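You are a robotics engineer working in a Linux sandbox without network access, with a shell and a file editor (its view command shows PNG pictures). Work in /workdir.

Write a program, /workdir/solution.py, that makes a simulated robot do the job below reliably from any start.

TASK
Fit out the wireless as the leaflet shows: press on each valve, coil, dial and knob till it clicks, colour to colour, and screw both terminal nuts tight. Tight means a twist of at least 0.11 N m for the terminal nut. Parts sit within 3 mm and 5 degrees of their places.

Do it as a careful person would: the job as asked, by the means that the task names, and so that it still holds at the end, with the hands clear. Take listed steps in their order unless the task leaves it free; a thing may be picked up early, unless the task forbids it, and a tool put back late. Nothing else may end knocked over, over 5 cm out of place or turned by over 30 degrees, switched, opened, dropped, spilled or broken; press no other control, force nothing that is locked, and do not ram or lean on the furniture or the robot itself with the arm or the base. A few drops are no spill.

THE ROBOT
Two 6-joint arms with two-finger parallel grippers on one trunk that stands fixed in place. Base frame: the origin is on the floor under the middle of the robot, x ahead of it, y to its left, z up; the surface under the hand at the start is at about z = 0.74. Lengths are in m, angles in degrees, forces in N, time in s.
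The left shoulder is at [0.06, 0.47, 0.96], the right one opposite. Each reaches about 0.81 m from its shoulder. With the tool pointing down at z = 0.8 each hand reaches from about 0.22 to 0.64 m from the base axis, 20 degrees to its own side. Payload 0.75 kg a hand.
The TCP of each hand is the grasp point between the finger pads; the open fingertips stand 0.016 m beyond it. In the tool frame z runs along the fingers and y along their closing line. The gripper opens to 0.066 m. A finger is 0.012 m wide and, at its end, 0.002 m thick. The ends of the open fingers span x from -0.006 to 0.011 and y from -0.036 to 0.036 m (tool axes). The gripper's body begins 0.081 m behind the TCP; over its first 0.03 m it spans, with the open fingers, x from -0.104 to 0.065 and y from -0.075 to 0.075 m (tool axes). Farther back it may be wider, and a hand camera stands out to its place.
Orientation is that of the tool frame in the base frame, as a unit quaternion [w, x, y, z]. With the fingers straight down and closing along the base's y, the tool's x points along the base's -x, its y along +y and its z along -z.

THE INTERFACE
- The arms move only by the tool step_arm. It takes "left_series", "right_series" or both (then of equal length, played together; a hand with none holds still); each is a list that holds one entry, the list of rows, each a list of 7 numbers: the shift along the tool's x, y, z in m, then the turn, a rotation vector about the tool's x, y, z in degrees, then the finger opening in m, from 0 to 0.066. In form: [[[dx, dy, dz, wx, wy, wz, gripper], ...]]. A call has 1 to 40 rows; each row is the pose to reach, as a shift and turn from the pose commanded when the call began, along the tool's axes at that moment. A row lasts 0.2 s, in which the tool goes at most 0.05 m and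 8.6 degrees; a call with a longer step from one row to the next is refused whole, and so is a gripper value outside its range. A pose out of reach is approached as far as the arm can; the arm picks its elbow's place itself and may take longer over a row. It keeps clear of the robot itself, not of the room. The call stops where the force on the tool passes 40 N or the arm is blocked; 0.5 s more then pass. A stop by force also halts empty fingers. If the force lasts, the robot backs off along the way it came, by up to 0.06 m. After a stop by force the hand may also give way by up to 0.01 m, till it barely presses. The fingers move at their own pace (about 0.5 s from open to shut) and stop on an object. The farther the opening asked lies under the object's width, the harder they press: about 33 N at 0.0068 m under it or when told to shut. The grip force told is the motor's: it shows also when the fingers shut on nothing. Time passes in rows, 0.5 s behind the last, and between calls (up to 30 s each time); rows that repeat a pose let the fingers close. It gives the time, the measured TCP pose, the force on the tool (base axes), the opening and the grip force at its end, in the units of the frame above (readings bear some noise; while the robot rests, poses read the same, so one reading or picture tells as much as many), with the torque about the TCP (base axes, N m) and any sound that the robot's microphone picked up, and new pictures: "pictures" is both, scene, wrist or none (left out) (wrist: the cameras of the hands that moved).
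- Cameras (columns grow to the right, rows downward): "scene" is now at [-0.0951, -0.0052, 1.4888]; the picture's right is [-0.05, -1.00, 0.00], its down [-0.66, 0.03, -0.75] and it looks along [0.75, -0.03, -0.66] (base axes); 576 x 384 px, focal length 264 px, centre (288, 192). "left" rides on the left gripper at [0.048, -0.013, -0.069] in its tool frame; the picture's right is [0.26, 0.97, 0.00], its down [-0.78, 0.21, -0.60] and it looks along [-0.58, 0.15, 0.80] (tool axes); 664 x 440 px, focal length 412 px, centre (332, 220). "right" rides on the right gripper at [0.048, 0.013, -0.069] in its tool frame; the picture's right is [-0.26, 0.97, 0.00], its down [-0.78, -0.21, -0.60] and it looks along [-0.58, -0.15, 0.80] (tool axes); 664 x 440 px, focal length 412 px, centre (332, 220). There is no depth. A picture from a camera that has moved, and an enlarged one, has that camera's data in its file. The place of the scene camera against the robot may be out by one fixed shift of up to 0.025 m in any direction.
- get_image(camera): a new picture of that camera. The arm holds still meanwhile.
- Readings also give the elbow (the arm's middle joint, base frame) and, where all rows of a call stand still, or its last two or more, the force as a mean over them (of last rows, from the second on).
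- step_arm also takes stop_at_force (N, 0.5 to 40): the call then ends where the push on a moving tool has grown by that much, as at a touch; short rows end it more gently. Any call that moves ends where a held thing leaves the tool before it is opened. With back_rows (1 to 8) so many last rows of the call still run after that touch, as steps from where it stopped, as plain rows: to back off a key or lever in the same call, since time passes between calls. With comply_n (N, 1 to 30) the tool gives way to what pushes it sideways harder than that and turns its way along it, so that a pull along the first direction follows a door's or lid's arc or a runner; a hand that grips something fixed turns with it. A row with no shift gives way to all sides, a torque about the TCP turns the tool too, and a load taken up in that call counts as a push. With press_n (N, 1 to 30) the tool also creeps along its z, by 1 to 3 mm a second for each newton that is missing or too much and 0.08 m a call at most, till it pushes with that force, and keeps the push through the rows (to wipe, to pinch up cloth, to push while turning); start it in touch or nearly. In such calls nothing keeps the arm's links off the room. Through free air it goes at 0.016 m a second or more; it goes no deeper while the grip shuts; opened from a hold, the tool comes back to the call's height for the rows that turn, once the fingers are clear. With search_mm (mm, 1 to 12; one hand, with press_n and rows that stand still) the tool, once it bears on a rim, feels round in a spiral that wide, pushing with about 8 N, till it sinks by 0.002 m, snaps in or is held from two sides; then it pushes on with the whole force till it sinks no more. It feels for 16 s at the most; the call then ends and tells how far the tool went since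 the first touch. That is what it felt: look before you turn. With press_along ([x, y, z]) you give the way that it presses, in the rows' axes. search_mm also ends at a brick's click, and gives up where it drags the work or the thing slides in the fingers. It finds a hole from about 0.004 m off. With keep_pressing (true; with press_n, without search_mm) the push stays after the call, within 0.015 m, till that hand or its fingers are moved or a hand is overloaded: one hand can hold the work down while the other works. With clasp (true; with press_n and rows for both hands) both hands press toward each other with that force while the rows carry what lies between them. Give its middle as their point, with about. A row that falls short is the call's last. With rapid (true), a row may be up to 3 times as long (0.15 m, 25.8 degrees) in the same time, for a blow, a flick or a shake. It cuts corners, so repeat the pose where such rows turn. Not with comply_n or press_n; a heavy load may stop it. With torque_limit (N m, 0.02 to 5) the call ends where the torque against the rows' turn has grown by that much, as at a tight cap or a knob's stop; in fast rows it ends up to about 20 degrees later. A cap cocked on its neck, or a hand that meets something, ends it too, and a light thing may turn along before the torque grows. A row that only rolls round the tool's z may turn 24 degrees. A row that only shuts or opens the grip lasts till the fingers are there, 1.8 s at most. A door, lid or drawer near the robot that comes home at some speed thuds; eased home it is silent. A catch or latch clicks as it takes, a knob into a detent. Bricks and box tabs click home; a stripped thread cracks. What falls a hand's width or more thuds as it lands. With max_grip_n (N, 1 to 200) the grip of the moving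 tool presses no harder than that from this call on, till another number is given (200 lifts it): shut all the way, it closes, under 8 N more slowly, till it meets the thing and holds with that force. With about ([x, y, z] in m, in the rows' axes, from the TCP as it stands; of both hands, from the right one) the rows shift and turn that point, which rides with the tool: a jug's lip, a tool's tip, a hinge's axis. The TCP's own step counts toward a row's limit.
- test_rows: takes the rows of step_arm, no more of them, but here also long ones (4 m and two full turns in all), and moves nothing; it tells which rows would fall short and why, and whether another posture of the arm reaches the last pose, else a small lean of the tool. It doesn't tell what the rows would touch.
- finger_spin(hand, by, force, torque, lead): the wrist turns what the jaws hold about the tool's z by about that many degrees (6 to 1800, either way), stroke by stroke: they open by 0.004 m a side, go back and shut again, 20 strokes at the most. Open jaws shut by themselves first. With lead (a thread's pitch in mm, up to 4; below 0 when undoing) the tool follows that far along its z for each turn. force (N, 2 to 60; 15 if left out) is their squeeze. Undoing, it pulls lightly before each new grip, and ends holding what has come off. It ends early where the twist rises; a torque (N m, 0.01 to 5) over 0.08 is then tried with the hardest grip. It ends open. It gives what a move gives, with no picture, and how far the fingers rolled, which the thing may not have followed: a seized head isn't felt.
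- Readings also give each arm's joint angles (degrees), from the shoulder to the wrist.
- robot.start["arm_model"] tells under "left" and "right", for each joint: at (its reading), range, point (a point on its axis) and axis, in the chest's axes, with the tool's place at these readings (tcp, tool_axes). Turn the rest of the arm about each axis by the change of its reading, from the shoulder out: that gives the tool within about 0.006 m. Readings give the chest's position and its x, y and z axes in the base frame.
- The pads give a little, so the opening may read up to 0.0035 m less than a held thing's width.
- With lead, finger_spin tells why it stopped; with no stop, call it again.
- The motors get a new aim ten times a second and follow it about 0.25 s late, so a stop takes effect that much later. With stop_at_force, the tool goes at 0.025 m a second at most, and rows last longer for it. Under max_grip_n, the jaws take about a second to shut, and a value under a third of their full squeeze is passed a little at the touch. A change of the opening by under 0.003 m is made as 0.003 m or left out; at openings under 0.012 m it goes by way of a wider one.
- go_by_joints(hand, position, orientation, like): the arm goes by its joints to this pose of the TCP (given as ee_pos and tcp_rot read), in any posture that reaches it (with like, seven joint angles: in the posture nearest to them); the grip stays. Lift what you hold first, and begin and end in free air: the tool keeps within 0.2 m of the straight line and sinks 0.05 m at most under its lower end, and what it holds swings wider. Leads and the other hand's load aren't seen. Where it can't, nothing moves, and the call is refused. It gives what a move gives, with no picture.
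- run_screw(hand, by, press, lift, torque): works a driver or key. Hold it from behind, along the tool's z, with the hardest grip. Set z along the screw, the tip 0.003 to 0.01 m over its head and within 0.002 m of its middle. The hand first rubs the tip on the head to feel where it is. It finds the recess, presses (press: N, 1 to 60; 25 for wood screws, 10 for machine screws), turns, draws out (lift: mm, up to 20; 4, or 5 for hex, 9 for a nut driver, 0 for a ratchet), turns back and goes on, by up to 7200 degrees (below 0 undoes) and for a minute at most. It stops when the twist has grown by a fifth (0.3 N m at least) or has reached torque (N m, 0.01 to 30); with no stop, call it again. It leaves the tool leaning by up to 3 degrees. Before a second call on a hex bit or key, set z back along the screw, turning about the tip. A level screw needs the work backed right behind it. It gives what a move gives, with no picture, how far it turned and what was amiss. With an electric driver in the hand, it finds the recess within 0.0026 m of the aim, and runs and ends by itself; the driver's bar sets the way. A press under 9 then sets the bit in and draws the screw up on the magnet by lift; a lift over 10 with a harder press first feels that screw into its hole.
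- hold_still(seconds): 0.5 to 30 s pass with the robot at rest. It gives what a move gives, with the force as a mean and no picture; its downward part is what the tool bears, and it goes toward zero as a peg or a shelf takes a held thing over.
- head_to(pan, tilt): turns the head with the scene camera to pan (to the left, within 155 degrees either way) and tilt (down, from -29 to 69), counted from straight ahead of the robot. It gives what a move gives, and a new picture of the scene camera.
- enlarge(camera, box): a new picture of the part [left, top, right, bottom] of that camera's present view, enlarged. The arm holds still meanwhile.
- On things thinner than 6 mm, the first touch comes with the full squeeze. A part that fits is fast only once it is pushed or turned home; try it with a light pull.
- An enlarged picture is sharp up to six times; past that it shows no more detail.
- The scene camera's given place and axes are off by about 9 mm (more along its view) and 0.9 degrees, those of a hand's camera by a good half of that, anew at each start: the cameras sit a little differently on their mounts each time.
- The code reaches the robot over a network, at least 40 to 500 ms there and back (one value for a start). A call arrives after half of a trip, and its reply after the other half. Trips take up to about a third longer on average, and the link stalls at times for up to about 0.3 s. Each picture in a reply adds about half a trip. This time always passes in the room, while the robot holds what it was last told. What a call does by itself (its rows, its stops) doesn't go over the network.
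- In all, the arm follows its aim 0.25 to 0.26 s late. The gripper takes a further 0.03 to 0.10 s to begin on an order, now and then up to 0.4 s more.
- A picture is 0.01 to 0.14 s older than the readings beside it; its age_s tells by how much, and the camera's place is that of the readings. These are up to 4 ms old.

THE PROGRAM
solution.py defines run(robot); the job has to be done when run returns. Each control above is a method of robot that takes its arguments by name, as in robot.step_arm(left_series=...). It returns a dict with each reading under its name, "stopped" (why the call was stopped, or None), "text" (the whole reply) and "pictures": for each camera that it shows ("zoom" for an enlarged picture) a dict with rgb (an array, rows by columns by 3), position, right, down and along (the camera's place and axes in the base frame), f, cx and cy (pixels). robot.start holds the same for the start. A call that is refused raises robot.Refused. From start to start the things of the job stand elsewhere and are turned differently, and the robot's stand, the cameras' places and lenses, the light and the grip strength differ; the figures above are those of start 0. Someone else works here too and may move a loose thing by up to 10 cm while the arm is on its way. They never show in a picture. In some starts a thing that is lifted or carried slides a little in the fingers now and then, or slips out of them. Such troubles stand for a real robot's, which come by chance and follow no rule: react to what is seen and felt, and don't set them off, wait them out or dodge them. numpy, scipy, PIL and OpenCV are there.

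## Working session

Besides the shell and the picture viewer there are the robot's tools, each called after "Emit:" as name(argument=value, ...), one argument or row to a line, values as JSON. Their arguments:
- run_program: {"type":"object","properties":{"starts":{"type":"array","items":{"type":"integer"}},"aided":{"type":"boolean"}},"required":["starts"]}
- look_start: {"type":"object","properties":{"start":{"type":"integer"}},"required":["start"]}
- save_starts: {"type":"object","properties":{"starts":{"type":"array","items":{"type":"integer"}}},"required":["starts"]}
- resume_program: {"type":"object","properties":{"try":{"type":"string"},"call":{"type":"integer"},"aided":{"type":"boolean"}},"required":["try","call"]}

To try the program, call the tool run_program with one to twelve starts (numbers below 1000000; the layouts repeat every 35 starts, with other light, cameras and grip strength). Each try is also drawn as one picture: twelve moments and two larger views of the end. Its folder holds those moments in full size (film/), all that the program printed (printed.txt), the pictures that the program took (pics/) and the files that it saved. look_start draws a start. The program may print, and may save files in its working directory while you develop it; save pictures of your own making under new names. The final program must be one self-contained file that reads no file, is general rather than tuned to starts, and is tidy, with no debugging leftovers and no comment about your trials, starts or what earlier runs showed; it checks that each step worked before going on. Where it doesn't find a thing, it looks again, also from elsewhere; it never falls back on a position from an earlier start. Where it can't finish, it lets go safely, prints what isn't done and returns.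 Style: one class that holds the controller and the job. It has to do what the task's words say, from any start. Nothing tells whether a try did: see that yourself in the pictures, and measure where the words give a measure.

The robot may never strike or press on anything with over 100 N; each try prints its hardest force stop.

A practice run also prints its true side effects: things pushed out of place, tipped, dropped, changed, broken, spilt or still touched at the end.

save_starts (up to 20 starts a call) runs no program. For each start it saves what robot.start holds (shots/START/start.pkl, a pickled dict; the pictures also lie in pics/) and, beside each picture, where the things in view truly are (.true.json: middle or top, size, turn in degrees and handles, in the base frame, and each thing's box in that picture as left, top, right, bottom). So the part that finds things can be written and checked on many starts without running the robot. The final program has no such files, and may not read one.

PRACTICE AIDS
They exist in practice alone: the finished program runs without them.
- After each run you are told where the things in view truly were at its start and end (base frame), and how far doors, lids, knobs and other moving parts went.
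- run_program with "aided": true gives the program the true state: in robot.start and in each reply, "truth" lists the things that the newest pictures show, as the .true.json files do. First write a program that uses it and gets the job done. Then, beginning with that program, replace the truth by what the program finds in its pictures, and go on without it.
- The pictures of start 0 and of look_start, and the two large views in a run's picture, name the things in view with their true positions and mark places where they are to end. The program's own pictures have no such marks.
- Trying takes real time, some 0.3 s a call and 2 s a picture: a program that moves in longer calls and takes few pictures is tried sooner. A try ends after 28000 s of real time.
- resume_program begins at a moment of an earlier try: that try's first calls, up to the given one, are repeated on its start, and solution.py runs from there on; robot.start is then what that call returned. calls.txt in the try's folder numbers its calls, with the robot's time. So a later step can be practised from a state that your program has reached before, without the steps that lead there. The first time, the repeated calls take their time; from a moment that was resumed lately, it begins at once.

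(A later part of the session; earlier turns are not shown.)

```bash
cd /workdir && cat src/c_shapes.py src/d_motion.py
```

```text
# ---------------------------------------------------------------- what the things look like
# An outline is a table of edge points: place, tangent, the way inward, and the colour that rises inward.

RED, YELLOW, GREEN, BLUE = (1, -0.5, -0.5), (0.5, 0.5, -1), (-0.7, 1, -0.3), (-0.8, -0.2, 1)
ORANGE, PURPLE, BRASS, WOOD = (0.8, 0, -0.8), (0.3, -1, 0.7), (0.7, 0.3, -1), (1, -0.4, -0.6)
AXIS = (0, 0)
PANEL = 56.0
COLUMNS = (-35, 23, 81, 139)
SOCKETS = {colour: (x, 62) for colour, x in zip((RED, YELLOW, GREEN, BLUE), COLUMNS)}
PATCHES = {ORANGE: (-148, 62), PURPLE: (-96, 62)}
KNOB_SPINDLES = [(x, 10) for x in COLUMNS]
DIAL_SPINDLES = [(-45, -48), (-128, -48)]
POSTS = [(60, -60), (135, -60)]


def line(a, b, inward, colour, n):
    a, b = np.array(a, float), np.array(b, float)
    points = a + np.outer(np.arange(n) + 0.5, b - a) / n
    return np.c_[points, np.tile([*(b - a) / np.linalg.norm(b - a), *inward, *colour], (n, 1))]


def arc(centre, z, r, colour, n, middle=0.0, half=np.pi):
    a = middle + half * ((2 * np.arange(n) + 1) / n - 1)
    out = np.c_[np.cos(a), np.sin(a), 0 * a]
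    return np.c_[[*centre, z] + r * out, np.cross(UP, out), -out, np.tile(colour, (n, 1))]


def near_arc(centre, z, r, eye, colour, n, half=1.3):
    return arc(centre, z, r, colour, n, azimuth(eye[:2] - centre), half)


def far_arc(centre, z, r, eye, colour, n, half=np.pi / 2):
    return arc(centre, z, r, colour, n, azimuth(centre - eye[:2]), half)


def flanks(centre, r0, z0, r1, z1, eye, colour, n):
    """The two lines along which an upright cone or cylinder is seen against its ground."""
    away, slope = eye - [*centre, z0], (r1 - r0) / (z1 - z0)
    half = np.arccos(np.clip((r0 + slope * away[2]) / (np.hypot(*away[:2]) + 1e-6), -1, 1))
    outs = [turn(2, azimuth(away) + a)[:, 0] for a in (half, -half)]
    return np.vstack([line([*centre, z0] + r0 * e, [*centre, z1] + r1 * e, -e, colour, n) for e in outs])


def unhidden(table, eye, pillars):
    """The edge points that no pillar (x, y, radius, foot, top) hides from the eye."""
    x, y, r, foot, top = np.transpose(pillars)[..., None]
    sight = eye - table[:, :3]
    low, high = np.sort(np.clip((np.array([foot, top]) - table[:, 2]) / (sight[:, 2] + 1e-9), 0, 1), axis=0)
    dx, dy = table[:, 0] - x, table[:, 1] - y
    k = np.clip(-(dx * sight[:, 0] + dy * sight[:, 1]) / ((sight[:, :2] ** 2).sum(1) + 1e-9), low, high)
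    return table[~((np.hypot(dx + k * sight[:, 0], dy + k * sight[:, 1]) < r) & (high > low)).any(0)]


def wireless_outline(eye, pillars=()):
    edges, pillars = [], list(pillars)
    for colour, at in SOCKETS.items():
        edges += [arc(at, PANEL, 24.63, colour, 36), arc(at, PANEL + 11, 15.33, DARK, 28),
                  far_arc(at, PANEL + 11, 18, eye, LIGHT, 12)]
        pillars.append((*at, 17.4, PANEL, PANEL + 10.4))
    for at in KNOB_SPINDLES + DIAL_SPINDLES:
        edges += [flanks(at, 2.8, PANEL + 1, 2.8, PANEL + 9, eye, BRASS, 4), far_arc(at, PANEL + 13, 1.7, eye, BRASS, 3, 1.0)]
        pillars.append((*at, 2.4, PANEL, PANEL + 10))
    for at in POSTS:
        edges += [far_arc(at, PANEL + 3.85, 8.66, eye, BRASS, 12), far_arc(at, PANEL + 17.1, 2, eye, BRASS, 3, 1.0),
                  flanks(at, 2.9, PANEL + 10, 2.9, PANEL + 15, eye, BRASS, 3)]
        pillars.append((*at, 2.6, PANEL, PANEL + 15))
    for s in (1, -1):
        for colour, (x, y) in PATCHES.items():
            edges += [line([x + s * 13.7, y - 24, PANEL], [x + s * 13.7, y + 24, PANEL], [-s, 0, 0], colour, 10),
                      line([x - 13.5, y + s * 24.2, PANEL], [x + 13.5, y + s * 24.2, PANEL], [0, -s, 0], colour, 7)]
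            pillars.append((x, y + s * 9.5, 2.5, PANEL, PANEL + 12))
        zx, zy = PANEL - 3.8 * (s * eye[:2] > (168, 93))
        edges += [line([s * 167.7, -92, zx], [s * 167.7, 92, zx], [s, 0, 0], WOOD, 24),
                  line([-167, s * 92.6, zy], [167, s * 92.6, zy], [0, s, 0], WOOD, 40)]
        if s * eye[0] > 180:
            edges.append(line([s * 178.2, -98, 2.8], [s * 178.2, 98, 2.8], [s, 0, 0], LIGHT, 20))
        if s * eye[1] > 105:
            edges.append(line([-173, s * 103.6, 2.8], [173, s * 103.6, 2.8], [0, s, 0], LIGHT, 30))
    return unhidden(np.vstack(edges), eye, pillars)


def knob_outline(eye):
    return np.vstack([arc(AXIS, 19.2, 7.87, BRASS, 40), near_arc(AXIS, 0.4, 12.55, eye, ANY, 14),
                      far_arc(AXIS, 18.6, 12.25, eye, ANY, 20, 1.4), flanks(AXIS, 12.8, 1.5, 12.8, 17.5, eye, ANY, 4)])


def nut_outline(eye):
    collar = np.vstack([near_arc(AXIS, 0.3, 8.7, eye, ANY, 22), flanks(AXIS, 8.6, 0.8, 8.6, 4.5, eye, ANY, 3)])
    return np.vstack([arc(AXIS, 15.9, 3.12, DARK, 24), near_arc(AXIS, 7, 12.85, eye, ANY, 14),
                      near_arc(AXIS, 15.9, 12.2, eye, ANY, 14), far_arc(AXIS, 15.4, 12.4, eye, ANY, 20, 1.4),
                      flanks(AXIS, 12.85, 8, 12.85, 14.5, eye, ANY, 4), unhidden(collar, eye, [(0, 0, 12.3, 7.3, 16)])])


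def dial_outline(eye):
    edges = [arc(AXIS, 24.1, 10.36, BRASS, 40), near_arc(AXIS, 0.8, 28.2, eye, ANY, 30, np.pi / 2),
             far_arc(AXIS, 1.6, 28.2, eye, ANY, 24), far_arc(AXIS, 23.4, 16.2, eye, ANY, 14, 1.0)]
    return unhidden(np.vstack(edges), eye, [(0, 0, 15, 3, 22)])


def valve_outline(colour, eye):
    edges = [flanks(AXIS, 14.85, 3, 14.85, 28, eye, colour, 14), flanks(AXIS, 7.5, 47, 7.5, 64, eye, DARK, 8),
             flanks(AXIS, 14.45, 38, 19.05, 56, eye, ANY, 8)]
    if eye[2] > 8:
        edges.append(near_arc(AXIS, 1.7, 14.75, eye, colour, 20))
    if eye[2] > 38:
        edges += [far_arc(AXIS, 29.9, 14.8, eye, colour, 16, 1.3), near_arc(AXIS, 29.9, 14.8, eye, ANY, 14, 1.2)]
    return unhidden(np.vstack(edges), eye, [(0, 0, 6.8, 44, 70), (0, 0, 2.5, 30, 44)])


def coil_outline(colour, radius, eye):
    """A wound disc across x, upright on a dark block."""
    swing, middle = turn(1, np.pi / 2), np.array([0, 0, 16.6 + radius])
    seen = (eye - middle) @ swing
    if abs(seen[2]) > 12:
        near, r = np.sign(seen[2]), radius - 0.35
        disc = [far_arc(AXIS, near * 8.5, r, seen, colour, 24, 1.4), near_arc(AXIS, -near * 8.5, r, seen, colour, 24, 1.4),
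                arc(AXIS, near * 9.95, 9.65, -np.array(colour), 16)]
    else:
        disc = [near_arc(AXIS, s * 10, radius - 2, seen, colour, 16, 1.0) for s in (1, -1)]
        for s, rim in zip((1, -1), disc):
            rim[:, 6:9] = 0, 0, -s
    disc = np.vstack(disc + [flanks(AXIS, radius, -7, radius, 7, seen, colour, 6)])
    disc[:, :9] = (disc[:, :9].reshape(-1, 3, 3) @ swing.T).reshape(-1, 9)
    disc[:, :3] += middle
    corners = np.array([[1, 1, 1], [-1, 1, 1], [-1, -1, 1], [1, -1, 1]]) * [9.7, 17.9, 0.4]
    sides = list(zip(corners, np.roll(corners, -1, 0)))
    front = [(eye - a) @ np.cross(b - a, UP) > 0 for a, b in sides]
    block = [line(a, b, UP, ANY, 8) for (a, b), shown in zip(sides, front) if shown]
    block += [line(a + UP, a + 12 * UP, -a * [1, 1, 0], ANY, 6) for k, a in enumerate(corners) if front[k] != front[k - 1]]
    return np.vstack([disc[disc[:, 2] > 19], *block])


def finger_outline(opening, eye):
    finger = np.vstack([line([8.2, 0.1, 16.1], [-0.2, -0.2, 15.6], [0, 1, 0], DARK, 8),
                        line([-2.2, 0.0, 13.6], [-18.1, 4.3, -29.4], [0, 1, 0], DARK, 16),
                        line([8.65, 2.0, 14.2], [15.25, 16.5, -18.8], [-1, 0, 0], DARK, 16)])
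    finger[:, 1] += opening * 500
    return np.vstack([finger, finger * [1, -1, 1, 1, -1, 1, 1, -1, 1, 1, 1, 1]])


def finger_hulls(opening):
    wedge = [[-2.5, -0.8, 16.5], [9.5, -0.8, 17], [9.5, 2.5, 17], [-29, 6, -55], [16.5, 18, -20], [-29, 42, -55]]
    root = [[16.5, 18, -20], [17.5, 30, -27], [17.5, 50, -35], [10, 50, -50], [-29, 6, -55], [-29, 50, -55]]
    return [(np.array(corners) + [0, opening * 500, 0]) * [1, s, 1] / 1000 for corners in (wedge, root) for s in (1, -1)]


# A kind of part: its outline; its body as pillars (y, radius, top); a ring on it (radius, height) and that ring's
# tint against the table (lighter, redder, bluer); its height and width at the grip; and how high over the panel it
# stands when it meets its place and when it is home.
Kind = namedtuple("Kind", "name outline pillars ring tint grip width meets home flat", defaults=[False])
Part = namedtuple("Part", "kind t R")
Place = namedtuple("Place", "kind at")

NUT = Kind("terminal nut", nut_outline, ((0, 13, 16),), (12.5, 11), (-0.68, 0.21, -0.72), 0.0125, 0.025, 0.017, 0.004)
KNOB = Kind("knob", knob_outline, ((0, 13, 19),), (10.3, 19), (0.48, -0.14, 0.23), 0.013, 0.025, 0.0135, 0.0005)
DIAL = Kind("dial", dial_outline, ((0, 17, 24), (0, 28.5, 5)), (16.5, 14), (-1.25, 0.33, -0.26), 0.017, 0.032, 0.0135, 0.0005)
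COILS = {colour: Kind(name + " coil", partial(coil_outline, colour, r), tuple((y, 11, 16 + 2 * r) for y in np.linspace(10 - r, r - 10, 4)),
                      (6, 16 + 1.63 * r), tint, 0.02 + r / 1000, 0.019, 0.012, 0.0, True)
         for name, colour, r, tint in (("purple", PURPLE, 22, (-0.35, 0.17, 0.79)), ("orange", ORANGE, 29, (-0.38, 0.38, -0.58)))}
VALVES = {colour: Kind(name + " valve", partial(valve_outline, colour), ((0, 19.5, 88),), (15, 14), tint, 0.06, 0.036, 0.011, 0.0)
          for name, colour, tint in (("red", RED, (-0.85, 0.89, -0.36)), ("yellow", YELLOW, (-0.42, 0.05, -0.98)),
                                     ("green", GREEN, (-0.78, -0.62, 0.04)), ("blue", BLUE, (-0.6, -0.46, 1.0)))}
LEAFLET = ([Place(NUT, at) for at in POSTS],
           [Place(KNOB, at) for at in KNOB_SPINDLES],
           [Place(DIAL, at) for at in DIAL_SPINDLES],
           [Place(kind, PATCHES[colour]) for colour, kind in COILS.items()],
           [Place(kind, SOCKETS[colour]) for colour, kind in VALVES.items()])
PLACES = [place for step in LEAFLET for place in step]


def body_of(kind):
    """Points round a part, in its own frame."""
    ring = np.array([turn(2, a)[:, 0] for a in np.arange(8) * np.pi / 4]) * 1.08
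    return np.vstack([[0, y, z] + r * ring for y, r, top in kind.pillars for z in (0, top)]) / 1000


def likeness(view, kind, feet, table):
    """How well the colours fit a part of that kind that stands at each of these points."""
    (r, z), towards = kind.ring, azimuth((view.t - feet).T)[:, None] + [-0.9, -0.45, 0, 0.45, 0.9]
    ring = feet[:, None] + np.stack([r * np.cos(towards), r * np.sin(towards), z + 0 * towards], 2) / 1000
    pixels = project(view, ring)
    tint = np.log((sample(view, pixels) + 12) / (table + 12)) @ np.transpose([LIGHT, (1, -1, 0), (-0.5, -0.5, 1)])
    match = np.exp(-0.5 * (((tint - kind.tint) / [0.33, 0.17, 0.25]) ** 2).sum(2))
    return (np.nan_to_num(match) * inside(view, pixels)).mean(1)


def settle(view, part, mm, degrees):
    """Fit a standing part from a guess that is so far out; gives how well it fits and the part, or None if it is out of view."""
    kind, t, R = part
    whole = len(kind.outline((view.t - t) @ R * 1000))
    doubt = spread([mm, mm, 2], [0.4, 0.4, min(degrees, 15) if kind.flat else 0.01])
    turns = np.arange(-(degrees // 15), degrees // 15 + 1) * np.radians(15) if kind.flat else [0]
    reach = min(96, 2.5 * mm / 1000 * view.f / np.linalg.norm(t - view.t))
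    fit = align([(view, kind.outline)], t, R, doubt, vote(view, kind.outline, t, R, doubt, reach, np.outer(turns, ROLL))[1], (5, 4, 3, 3))
    if fit.count > 0.55 * whole:
        return fit.agree, Part(kind, fit.t, turn(2, azimuth(fit.R[:, 0])))


def spot(view, kinds, feet):
    """The parts of these kinds that seem to stand at any of these points, each with its score."""
    table, found = np.nanmedian(sample(view, project(view, feet[feet[:, 2] == feet[:, 2].min()][::40])), axis=0), []
    for kind in kinds:
        match = np.concatenate([likeness(view, kind, chunk, table) for chunk in np.array_split(feet, 4)])
        for _ in range(25):
            t = feet[match.argmax()]
            if match.max() < 0.35:
                break
            match[np.linalg.norm(feet - t, axis=1) < 0.02] = 0
            agree, part = settle(view, Part(kind, t, turn(2, -np.pi / 2)), 8, 90) or (0, None)
            if agree > 0.63 and (alike := likeness(view, kind, part.t[None], table)[0]) > 0.2:
                found.append((agree + 0.15 * alike, part))
    return found
# ---------------------------------------------------------------- the controller and the job

OFFSET, PLAY, CAMERA = ({hand: slice(k + 18 * i, k + 6 + 18 * i) for i, hand in enumerate(SIDE)} for k in (0, 6, 12))
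WIRELESS, IN_HAND, HEAD, STATES = slice(36, 39), slice(39, 45), slice(45, 51), 51
PLAY_SIZE = np.radians([0.15, 0.15, 0.2, 0.4, 0.6, 0.3])
PINCH = np.array([0.002, 0.0, 0.008])
FOOTPRINT = np.array([0.18, 0.105])
SEARCH = lattice(range(-8, 9), range(-8, 9), range(-22, 23))
STROKE, TIGHT = np.radians(270), 0.3
LEANS = np.radians(np.arange(0, 79, 3))
Grasp = namedtuple("Grasp", "cost hand part lean heading goal turned")


def best_apart(options, margin):
    """Of options (cost, bearing, pose), the cheapest poses whose bearings lie apart, and within a margin of the least cost."""
    chosen = []
    for cost, bearing, pose in sorted(options, key=lambda option: option[0]):
        if cost < np.inf and all(abs(bearing - other) > 0.5 and cost < least + margin for least, other, _ in chosen):
            chosen.append((cost, bearing, pose))
    return [pose for _, _, pose in chosen]


class Fitter:
    def __init__(self, robot):
        self.robot = robot
        self.reply = robot.start
        self.aim = {hand: self.joints(hand) + self.lead(hand) for hand in SIDE}
        self.astray = {hand: np.zeros(6) for hand in SIDE}
        self.opening = {hand: WIDEST for hand in SIDE}
        self.last_seen = dict(self.aim)
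        self.mount = dict(MOUNT)
        arm = np.r_[np.radians([1.2, 1.0, 1.2, 2.5, 2.5, 2.5]), PLAY_SIZE, [0.0007] * 3, np.radians([0.3] * 3)]
        self.state = np.zeros(STATES)
        self.state[WIRELESS] = 0.56, 0.0, -np.pi / 2
        self.doubt = np.diag(np.r_[arm, arm, np.zeros(15)] ** 2)
        self.doubt[HEAD, HEAD] = spread(14, 0.7)
        self.head = None
        self.holder = self.held = self.origin = None
        self.loose, self.fitted, self.tight, self.calibrated = [], [], [], []
        self.wary = {hand: 0 * LEANS for hand in SIDE}
        self.clicks = 0
        self.ready = False

    # ------------------------------------------------------------ moving

    def call(self, name, **args):
        reply = getattr(self.robot, name)(**args)
        if "left_ee_pos" in reply:
            self.reply = reply
        self.clicks += any(word in str(reply.get("heard")) for word in ("snap", "click"))
        return reply

    def joints(self, hand):
        """The motors' angles, sharpened by the finer reading of the tool's place."""
        q = np.radians(self.reply[hand + "_joint angles"])[[0, 1, 3, 4, 5, 6]]
        q[[0, 3, 5]] *= -SIDE[hand]
        p, _, J = forward(hand, q)
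        return q + J[:3].T @ np.linalg.solve(J[:3] @ J[:3].T + 0.005 * np.eye(3), self.reply[hand + "_ee_pos"] - p)

    def lead(self, hand):
        """How far the motors' aims lie from the joints, told by the force readings of a hand that touches nothing."""
        _, R, J = forward(hand, self.joints(hand))
        wrench = np.r_[self.reply[hand + "_ft_force"], self.reply[hand + "_wrist_torque"]]
        return -wrench @ carried(-HAND * R[:, 2]) @ J / STIFFNESS

    def joint_errors(self, hand):
        return self.state[OFFSET[hand]] + self.state[PLAY[hand]]

    def posture(self, hand):
        return self.joints(hand) + self.joint_errors(hand)

    def pose(self, hand):
        return forward(hand, self.posture(hand))[:2]

    def width(self, hand):
        return self.reply[hand + "_gripper_width"]

    def play(self, hand, rows, aim, **options):
        """Play rows of shifts and turns that end at a joint aim."""
        rows = [[*row, self.opening[hand]] for row in np.round(np.array(rows) * [1, 1, 1, *[180 / np.pi] * 3], 5).tolist()]
        reply = self.call("step_arm", **{hand + "_series": [rows]}, **options)
        q, reply["short"] = self.joints(hand), any("out of reach" in key for key in reply)
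        if reply["short"] or reply["stopped"]:
            aim, self.astray[hand] = q + sag(hand, q), np.zeros(6)
        self.aim[hand] = aim if abs(aim[3] - q[3]) < 0.1 else inverse(hand, *forward(hand, aim)[:2], near=q)
        return reply

    def send(self, hand, aims, **options):
        """Go through a list of joint aims, with more rows where a step would be too long."""
        steps = [self.aim[hand]]
        for q in aims:
            (p0, R0, _), (p1, R1, _) = forward(hand, steps[-1]), forward(hand, q)
            n = int(max(np.linalg.norm(p1 - p0) / 0.042, np.linalg.norm(log(R0.T @ R1)) / 0.12)) + 1
            steps += list(np.linspace(steps[-1], q, n + 1)[1:])
        for k in range(1, len(steps), 20):
            (p0, R0, _), *poses = (forward(hand, q - sag(hand, q)) for q in [self.aim[hand], *steps[k:k + 20]])
            reply = self.play(hand, [np.r_[R0.T @ (p - p0), log(R0.T @ R)] for p, R, _ in poses], steps[k:k + 20][-1], **options)
            if reply["short"] or reply["stopped"]:
                break
        return reply

    def hop(self, hand, aim):
        """Go a short way by the joints, which also works with a straight wrist."""
        (p, R, _), side = forward(hand, aim - sag(hand, aim)), -SIDE[hand]
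        like = np.insert(np.degrees(aim) * [side, 1, 1, side, 1, side], 2, 0)
        self.call("go_by_joints", hand=hand, position=p.tolist(), like=like.tolist(),
                  orientation=np.roll(Rotation.from_matrix(R).as_quat(), 1).tolist())
        self.aim[hand] = inverse(hand, *forward(hand, aim)[:2], near=self.joints(hand))

    def move(self, hand, *goals, step=0.03):
        """Go through postures in straight lines; where the arm falls short with a straight wrist, hop past that place."""
        errors = self.joint_errors(hand)
        path = np.array([q - errors for a, b in zip((self.posture(hand), *goals), goals) for q in between(hand, a, b, step)])
        for _ in range(4):
            reply = self.send(hand, leading(hand, self.joints(hand), self.aim[hand], path))
            if reply["stopped"] or not reply["short"]:
                break
            path = path[min(np.linalg.norm((path - self.joints(hand))[:, :3], axis=1).argmin() + 2, len(path) - 1):]
            if abs(self.joints(hand)[4]) < 0.12:
                self.hop(hand, path[0])
        if reply["stopped"] or reply["short"]:
            self.check_grip()
            raise RuntimeError(f"the {hand} hand does not get where it is to go")
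        astray = self.joints(hand) + np.clip(self.lead(hand), *1.3 * friction(hand, path[-1])) - self.aim[hand]
        self.aim[hand], self.astray[hand] = self.aim[hand] + 0.25 * astray, 0.75 * astray

    def nudge(self, hand, tip, target, touch=False):
        """Bring a point of the tool to a target close by.

        The arm takes turns only coarsely, so this looks for the plain shift that drags the joints there through their friction.
        """
        q, (p, R, J), (aim_p, aim_R, aim_J) = self.joints(hand), forward(hand, self.posture(hand)), forward(hand, self.aim[hand])
        winding = np.linalg.solve(aim_J.T @ aim_J + 1e-5 * np.eye(6), aim_J[:3].T)
        (low, high), effect = friction(hand, q), (carried(R @ tip) @ J)[:3]
        shift = way = target - p - R @ tip
        for cell in (0.001, 0.0002, 0.00005):
            shifts = shift + cell * SEARCH
            lead = self.aim[hand] + self.astray[hand] - q + shifts @ winding.T
            miss = (lead - np.clip(lead, low, high)) @ effect.T - way
            shift = shifts[(miss**2 @ [1, 1, 0.3] + (shifts - way) ** 2 @ [0.015, 0.015, 0.002]).argmin()]
        n = int(np.linalg.norm(shift) / 0.003) + 2
        rows = np.outer(np.arange(1, n + 1) / n, np.r_[shift @ aim_R, 0, 0, 0])
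        if not self.play(hand, rows, inverse(hand, aim_p + shift, aim_R, near=self.aim[hand]))["stopped"] and not touch:
            moved = self.joints(hand) - q
            lead = np.select([moved > 0.002, moved < -0.002], [high, low], np.clip(self.lead(hand), low, high))
            self.astray[hand] += 0.6 * (self.joints(hand) + lead - self.aim[hand] - self.astray[hand])

    def roll(self, hand, by, **options):
        n = int(abs(by) / 0.4) + 1
        return self.play(hand, np.outer(np.arange(1, n + 1) / n, ROLL * by), self.aim[hand] + ROLL * by, **options)

    def set_fingers(self, hand, opening, **options):
        self.opening[hand] = float(min(opening, WIDEST))
        return self.play(hand, np.zeros((3, 6)), self.aim[hand], **options)

    def push(self, hand, point, newtons):
        """Bear down that much harder at a point, by winding up each joint with the torque that it takes."""
        p, _, J = forward(hand, self.posture(hand))
        wind = (carried(point - p) @ J)[2] * -newtons / STIFFNESS
        return self.send(hand, [self.aim[hand] + wind * k for k in (1 / 3, 2 / 3, 1, 1)])

    def feel(self, hand):
        """Bear down lightly and feel round for the way in."""
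        down = (-UP @ self.pose(hand)[1]).tolist()
        if not self.play(hand, np.zeros((3, 6)), self.aim[hand], press_n=8, search_mm=3, press_along=down)["stopped"]:
            self.aim[hand], self.astray[hand] = self.joints(hand) + self.lead(hand), np.zeros(6)

    def ease(self, hand):
        """Take all push off the joints."""
        slack = self.joints(hand) + friction(hand, self.aim[hand]).mean(0) - self.astray[hand]
        return self.send(hand, [self.aim[hand] + (slack - self.aim[hand]) * k for k in (1 / 3, 2 / 3, 1)])

    # ------------------------------------------------------------ keeping clear

    def wireless(self):
        x, y, heading = self.state[WIRELESS]
        return np.array([x, y, TABLE]), turn(2, heading)

    def on_panel(self, place, height=0.0):
        """A part of the place's kind, upright at that height over the place."""
        t, R = self.wireless()
        return Part(place.kind, t + R @ [*place.at, PANEL] / 1000 + height * UP, R)

    def pillars(self, but=None):
        """All that stands on the table and the panel, but for one part or place, as rows of x, y, radius, foot, top."""
        parts = [part for part in self.loose if part is not but]
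        parts += [self.on_panel(place, place.kind.home) for place in self.fitted if place is not but]
        rows = [[*(t + R[:, 1] * y / 1000)[:2], r / 1000, t[2], t[2] + top / 1000] for kind, t, R in parts for y, r, top in kind.pillars]
        for place in PLACES:
            if place not in self.fitted and place is not but:
                t = self.on_panel(place).t
                rows.append([*t[:2], 0.018 if place.kind in VALVES.values() else 0.01, t[2], t[2] + place.kind.meets])
        return np.array(rows).reshape(-1, 5)

    def clearance(self, points, pillars, slack=0.0):
        """The least gap between the points and anything; slack lets each come nearer to what lies flat under it."""
        t, R = self.wireless()
        z = points[:, 2] - TABLE
        chassis = np.maximum((np.abs((points - t) @ R[:, :2]) - FOOTPRINT).max(1), z + slack - PANEL / 1000)
        trunk = np.maximum(points[:, 0] - 0.21, z - 0.1)
        aside = np.hypot(points[:, :1] - pillars[:, 0], points[:, 1:2] - pillars[:, 1]) - pillars[:, 2]
        return min(gaps.min() for gaps in (z + slack, chassis, trunk, np.maximum(aside, points[:, 2:] - pillars[:, 4])))

    def room(self, points, pillars):
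        """The least gap, seen from above, between the points and the wireless or a pillar."""
        t, R = self.wireless()
        aside = np.hypot(points[:, :1] - pillars[:, 0], points[:, 1:2] - pillars[:, 1]) - pillars[:, 2]
        return min(aside.min(), (np.abs((points - t) @ R[:, :2]) - FOOTPRINT).max(1).min())

    def skin(self, hand):
        """Points round the hand and what it holds, in the tool frame."""
        points = hand_points(hand, self.width(hand))
        if self.holder == hand:
            kind, t, R = self.in_hand()
            points = np.vstack([points, t + body_of(kind) @ R.T])
        return points

    def travel(self, hand, goal):
        """Go to a posture: straight up as far as it takes to clear everything, across, and straight down."""
        ends = [(q, forward(hand, q)[0]) for q in (self.posture(hand), goal)]
        points, pillars = self.skin(hand), self.pillars()
        for height in min(p[2] for _, p in ends) + np.arange(0, 0.25, 0.015):
            stops = [shifted(hand, q, np.r_[p[:2], max(p[2], height)]) for q, p in ends]
            poses = (forward(hand, q) for q in stops[:1] + between(hand, *stops, 0.025))
            if all(self.clearance(p + points @ R.T, pillars) > 0.022 for p, R, _ in poses):
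                break
        way = [q for q, (_, p) in zip(stops, ends) if p[2] < height]
        self.move(hand, *way, goal)

    def park(self, hand):
        home = np.array([0.35, 0.42 * SIDE[hand], 1.0])
        if np.linalg.norm(self.pose(hand)[0] - home) > 0.03:
            self.travel(hand, inverse(hand, home, tool_axes(0, 0.15)))

    def park_both(self):
        for hand in sorted(SIDE, key=lambda hand: -self.pose(hand)[0][2]):
            self.park(hand)
```

```bash
cd /workdir && cat src/e_sight.py src/f_find.py
```

```text
    # ------------------------------------------------------------ seeing

    def camera(self, hand):
        """The place and axes of a hand's camera in the tool frame."""
        (t, R), error = self.mount[hand], self.state[CAMERA[hand]]
        return t + error[:3], exp(error[3:]) @ R

    def in_hand(self):
        """The held part in the tool frame."""
        (kind, t, R), error = self.held, self.state[IN_HAND]
        return Part(kind, t + error[:3], exp(error[3:]) @ R)

    def carrying(self):
        """The held part in the base frame."""
        (p, axes), (kind, t, R) = self.pose(self.holder), self.in_hand()
        return Part(kind, p + axes @ t, axes @ R)

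    def forget(self, block, doubt):
        self.doubt[block] = self.doubt[:, block] = 0
        self.doubt[block, block] = doubt

    def jostle(self, by=0.0005):
        """Allow for the wireless having been pushed by about that much."""
        self.doubt[WIRELESS, WIRELESS] += np.diag([by, by, 4 * by]) ** 2

    def age(self, hand):
        """Let the play that was last seen in the joints fade with the way they have gone since."""
        q, k = self.joints(hand), PLAY[hand]
        keep = np.exp(-np.linalg.norm(q - self.last_seen[hand]) / 0.8 - 0.01)
        self.state[k] *= keep
        self.doubt[k] *= keep
        self.doubt[:, k] *= keep
        self.doubt[k, k] += np.diag(PLAY_SIZE**2) * (1 - keep**2)
        self.last_seen[hand] = q

    def eye(self, camera):
        """The place and axes of a camera in the base frame."""
        if camera == "scene":
            return self.head.t + self.state[HEAD][:3], exp(self.state[HEAD][3:]) @ self.head.R
        (p, axes), (t, R) = self.pose(camera), self.camera(camera)
        return p + axes @ t, axes @ R

    def view(self, camera, picture):
        return view_of(picture, *self.eye(camera))

    def picture(self, camera, at=None, zoom=1.0):
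        """A new picture, enlarged round a point by zoom."""
        if camera in SIDE:
            self.age(camera)
        if zoom == 1:
            return self.call("get_image", camera=camera)["pictures"][camera]
        whole = self.view(camera, self.robot.start["pictures"][camera])
        half = np.array(whole.rgb.shape[1::-1]) / (2 * zoom)
        middle = np.clip(project(whole, at), half, (2 * zoom - 1) * half)
        return self.call("enlarge", camera=camera, box=np.r_[middle - half, middle + half].astype(int).tolist())["pictures"]["zoom"]

    def hands_in(self, camera):
        """Clouds of points that stand in a camera's way: its own fingers, and the other hands and forearms."""
        hulls = []
        for hand in SIDE:
            (p, R), points = self.pose(hand), hand_points(hand, self.width(hand))
            hulls += [p + part @ R.T for part in finger_hulls(self.width(hand))]
            if hand != camera:
                joint = lattice(*[[-0.03, 0.03]] * 3)
                hulls += [p + points[points[:, 2] < -0.06] @ R.T, np.vstack([p - HAND * R[:, 2] + joint, self.reply[hand + "_elbow"] + joint])]
        return hulls

    def seeming(self, camera, t):
        """How errors in the state make a thing at t seem shifted and turned to a camera."""
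        H, from_eye = np.zeros((6, STATES)), -carried(t - self.eye(camera)[0])
        if camera == "scene":
            H[:, HEAD] = from_eye
        else:
            p, R, J = forward(camera, self.posture(camera))
            H[:, OFFSET[camera]] = H[:, PLAY[camera]] = -carried(t - p) @ J
            H[:, CAMERA[camera]] = from_eye @ np.kron(np.eye(2), R)
        return H

    def swaying(self, t):
        """How errors in the state shift and turn the held part at t."""
        p, R, J = forward(self.holder, self.posture(self.holder))
        H = np.zeros((6, STATES))
        H[:, OFFSET[self.holder]] = H[:, PLAY[self.holder]] = carried(t - p) @ J
        H[:, IN_HAND] = np.kron(np.eye(2), R)
        return H

    def correct(self, expect, outline, blur, agree):
        """Fit an outline and take the result into the state.

        expect() gives the view, the thing's pose, and how errors in the state bear on that pose.
        """
        for final in (False, True):
            view, t, R, H = expect()
            expected = H @ self.doubt @ H.T + blur
            fit = locate(view, outline, t, R, expected * 4)
            if fit is None or fit.agree < agree:
                return None
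            firm = np.linalg.inv(expected)
            gain = self.doubt @ H.T @ firm
            self.state += gain @ fit.shift
            if final or np.abs(fit.shift * [1, 1, 1, 0.2, 0.2, 0.2]).max() < 0.006:
                self.doubt -= gain @ (expected - np.linalg.inv(fit.weight / 4 + firm)) @ gain.T
                return fit

    def fitted_hulls(self):
        return [t + body_of(kind) @ R.T for kind, t, R in (self.on_panel(place, place.kind.home) for place in self.fitted)]

    def hidden_by_parts(self):
        """The pillars of the fitted parts in the frame of the wireless."""
        return [(x, y + dy, r + 1, PANEL - 1, PANEL + kind.home * 1000 + top + 1)
                for kind, (x, y) in self.fitted for dy, r, top in kind.pillars]

    def see_wireless(self, camera, picture):
        def expect():
            t, R = self.wireless()
            H, hulls = self.seeming(camera, t), self.hands_in(camera)
            H[[0, 1, 5], WIRELESS] = np.eye(3)
            if self.holder:
                kind, at, axes = self.carrying()
                hulls.append(at + body_of(kind) @ axes.T)
            return blinded(self.view(camera, picture), hulls), t, R, H

        return self.correct(expect, partial(wireless_outline, pillars=self.hidden_by_parts()), spread(0.1, 0.03), 0.5)

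    def see_held(self, camera, picture):
        def expect():
            (_, t, R), view = self.carrying(), self.view(camera, picture)
            across = self.pose(self.holder)[1][:, 1]
            hulls = [hull for hull in self.hands_in(camera) if ((hull - t) @ across * ((view.t - t) @ across)).max() > 0]
            hulls += [hull for hull in self.fitted_hulls() if (hull.mean(0) - t)[:2] @ (view.t - t)[:2] > 0]
            return blinded(view, [] if own else hulls), t, R, self.seeming(camera, t) + self.swaying(t)

        top, own = self.held.kind.pillars[0][2], camera == self.holder
        lever, ray = carried(-top / 2000 * UP), np.r_[self.carrying().t - self.eye(camera)[0], 0, 0, 0]
        blur = lever @ spread(0.2, 0.8 if own else 70 / top) @ lever.T + np.outer(ray, ray) * (0.015 if own else 0.5 / top) ** 2
        return self.correct(expect, self.held.kind.outline, blur, 0.5 if own else 0.6)

    def see_fingers(self, hand):
        """Find where the camera sits on the hand, from the fingers at two openings."""
        sights, (t, R) = [], MOUNT[hand]
        for opening in (0.03, WIDEST):
            picture = self.set_fingers(hand, opening, pictures="wrist")["pictures"][hand]
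            sights.append((view_of(picture, t, R), partial(finger_outline, self.width(hand))))
        pose = np.zeros(3), np.eye(3), spread(4, 0.4)
        depths = np.outer(np.arange(-0.012, 0.013, 0.003), np.r_[R[:, 2], 0, 0, 0])
        fit = max((align(sights, *pose, vote(*sight, *pose, 70, depths)[1]) for sight in sights), key=lambda fit: fit.agree)
        if fit.agree > 0.55:
            self.mount[hand] = fit.R.T @ (t - fit.t), fit.R.T @ R
        return fit.agree > 0.55

    def viewpoint(self, hand, point, distance, lean, heading):
        """The tool pose at which the hand's camera looks at a point from that distance, leaning more if it must."""
        t, axes = MOUNT[hand]
        for lean in np.arange(lean, 1.2, 0.05):
            R = tool_axes(heading, lean)
            p = point - R @ (t + distance * axes[:, 2])
            if stretch(hand, p, R) < 0.575:
                break
        return p, R

    def find_wireless(self):
        """Search the head's picture for the wireless, which faces the robot more or less; gives that picture."""
        for tilt in (48, 42, 54):
            if self.head is None or tilt != 48:
                self.head = view_of(self.call("head_to", pan=0, tilt=tilt)["pictures"]["scene"])
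            t, R = self.wireless()[0], turn(2, -np.pi / 2)
            picture = self.picture("scene", t - [0.04, 0, 0], 2.8)
            if self.doubt[WIRELESS, WIRELESS].any() and self.see_wireless("scene", picture):
                return picture
            outline, headings = partial(wireless_outline, pillars=self.hidden_by_parts()), np.radians(np.arange(-40, 41, 4))
            found = vote(self.view("scene", picture), outline, t, R, spread([100, 100, 1], [0.1, 0.1, 4]), 96, np.outer(headings, ROLL))[1]
            self.state[WIRELESS] = *(t + found[:3])[:2], azimuth(R[:, 0]) + found[5]
            self.forget(WIRELESS, np.diag([0.04, 0.04, 0.05]) ** 2)
            if self.see_wireless("scene", picture):
                return picture
        raise RuntimeError("the wireless is not to be seen")

    def calibrate(self, hand):
        """Look at the wireless from several postures, to learn the errors of the arm's joints."""
        good = 0
        for lean, distance, swing in ((20, 0.33, 0), (25, 0.26, 30), (50, 0.28, 0), (10, 0.24, -25), (30, 0.36, 15), (15, 0.3, -10)):
            t, R = self.wireless()
            point = t + R @ [-0.04 * SIDE[hand], 0.01, 0.06 + max(0.0, np.radians(lean - 35) * distance)]
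            heading = azimuth(point - SHOULDER[hand]) + np.radians(swing) * SIDE[hand]
            self.travel(hand, inverse(hand, *self.viewpoint(hand, point, distance, np.radians(lean), heading)))
            good += self.see_wireless(hand, self.picture(hand)) is not None
            if good == 4:
                self.calibrated.append(hand)
                return self.park(hand)
        raise RuntimeError(f"the {hand} camera does not see the wireless")

    # ------------------------------------------------------------ finding the loose parts

    def clear_view(self, camera, picture):
        """A view without the hands and the parts that are on the wireless."""
        return blinded(self.view(camera, picture), self.hands_in(camera) + self.fitted_hulls())

    def ground(self, view):
        """The points of the table and the panel that a view shows."""
        (t, R), (rows, columns) = self.wireless(), view.rgb.shape[:2]
        pixels = lattice(np.arange(0, columns, 3), np.arange(0, rows, 3), [0])[:, :2]
        rays = np.c_[(pixels - view.c) / view.f, np.ones(len(pixels))] @ view.R.T
        rays /= np.minimum(rays[:, 2:], -1e-3)
        low, high = (np.c_[view.t[:2] + rays[:, :2] * (z - view.t[2]), np.full(len(rays), z)] for z in (TABLE, TABLE + PANEL / 1000))
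        under, panel = ((np.abs((points - t) @ R[:, :2]) < FOOTPRINT).all(1) for points in (low, high))
        table = ~panel & ~under & (np.abs(low[:, :2] - [0.54, 0]) < [0.33, 0.58]).all(1)
        table &= (low[:, 0] < t[0] + 0.22) | (np.abs(low[:, 1] - t[1]) > 0.2)
        return np.vstack([low[table], high[panel]])

    def survey_views(self):
        """Views of the table, first from the head and then from the hands."""
        yield self.clear_view("scene", self.find_wireless())
        for side in SIDE.values():
            yield self.clear_view("scene", self.picture("scene", np.array([0.5, 0.3 * side, TABLE]), 780 / self.head.f))
        for x, y, swing in ((0.62, 0.3, -30), (0.62, 0.32, 35), (0.42, 0.25, 0), (0.55, 0.05, 0)):
            for hand, side in SIDE.items():
                point = np.array([x, y * side, TABLE])
                heading = azimuth(point - SHOULDER[hand]) + np.radians(swing) * side
                self.travel(hand, inverse(hand, *self.viewpoint(hand, point, 0.34, 0.1, heading)))
                view = self.clear_view(hand, self.picture(hand))
                self.park(hand)
                yield view

    def missing(self):
        """The kinds of the parts that are neither on the wireless nor known on the table."""
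        kinds = [place.kind for place in PLACES if place not in self.fitted]
        for part in self.loose:
            kinds.remove(part.kind)
        return kinds

    def survey(self, least=3):
        """Find all the loose parts anew, in that many views or more."""
        self.park_both()
        kinds, found = {place.kind for place in PLACES if place not in self.fitted}, []
        for count, view in enumerate(self.survey_views(), 1):
            found += spot(view, kinds, self.ground(view))
            self.loose = []
            for _, part in sorted(found, key=lambda scored: -scored[0]):
                if part.kind in self.missing() and all(np.linalg.norm(part.t - other.t) > 0.022 for other in self.loose):
                    self.loose.append(part)
            if count >= least and not self.missing():
                break

    def vantages(self, hand, part, heading):
        """Roomy tool poses in which a hand's camera has a part in plain sight, looking about along a heading."""
        top, points, options = part.kind.pillars[0][2] / 1000, hand_points(hand, WIDEST), []
        target, pillars, others = part.t + top / 3 * UP, self.pillars(), self.pillars(part)
        for back, lean, swing in lattice([0, 0.04, 0.08, 0.14], [-0.4, -0.1, 0.2, 0.4, 0.6], np.arange(-3, 4) * 0.3):
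            p, R = self.viewpoint(hand, target, 0.17 + top + back, lean, heading + swing)
            hidden = self.clearance(np.linspace(target, p + R @ MOUNT[hand][0], 16)[2:], others) < 0.008
            cost = (back / 0.04) ** 2 + (1 + R[2, 2]) * 30 + 2 * (lean < 0) + (swing / 0.3) ** 2 + 10 * hidden
            options.append((cost + self.strain(hand, p - 0.015 * UP, R, points, pillars), swing, (p, R)))
        return best_apart(options, np.inf)

    def inspect(self, hand, part, heading):
        """Look at a part and its neighbours from close by; gives the part as it is now seen."""
        k = next(k for k, other in enumerate(self.loose) if other is part)
        self.opening[hand] = WIDEST
        for pose in self.vantages(hand, part, heading)[:3]:
            self.travel(hand, inverse(hand, *pose))
            view = self.clear_view(hand, self.picture(hand))
            seen = [settle(view, other, 8, 15) or (0, None) for other in self.loose]
            if seen[k][0] > 0.52:
                self.loose = [new if agree > 0.6 or old is part else old for old, (agree, new) in zip(self.loose, seen)]
                return self.loose[k]
        raise RuntimeError(f"the {part.kind.name} is not where it was")

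    def seems_gone(self, part):
        """Whether the head has a clear view of a part's place and does not see the part there."""
        agree, seen = settle(self.clear_view("scene", self.picture("scene", part.t + 0.03 * UP, 6.0)), part, 5, 10) or (0, None)
        return seen is not None and agree < 0.4
```

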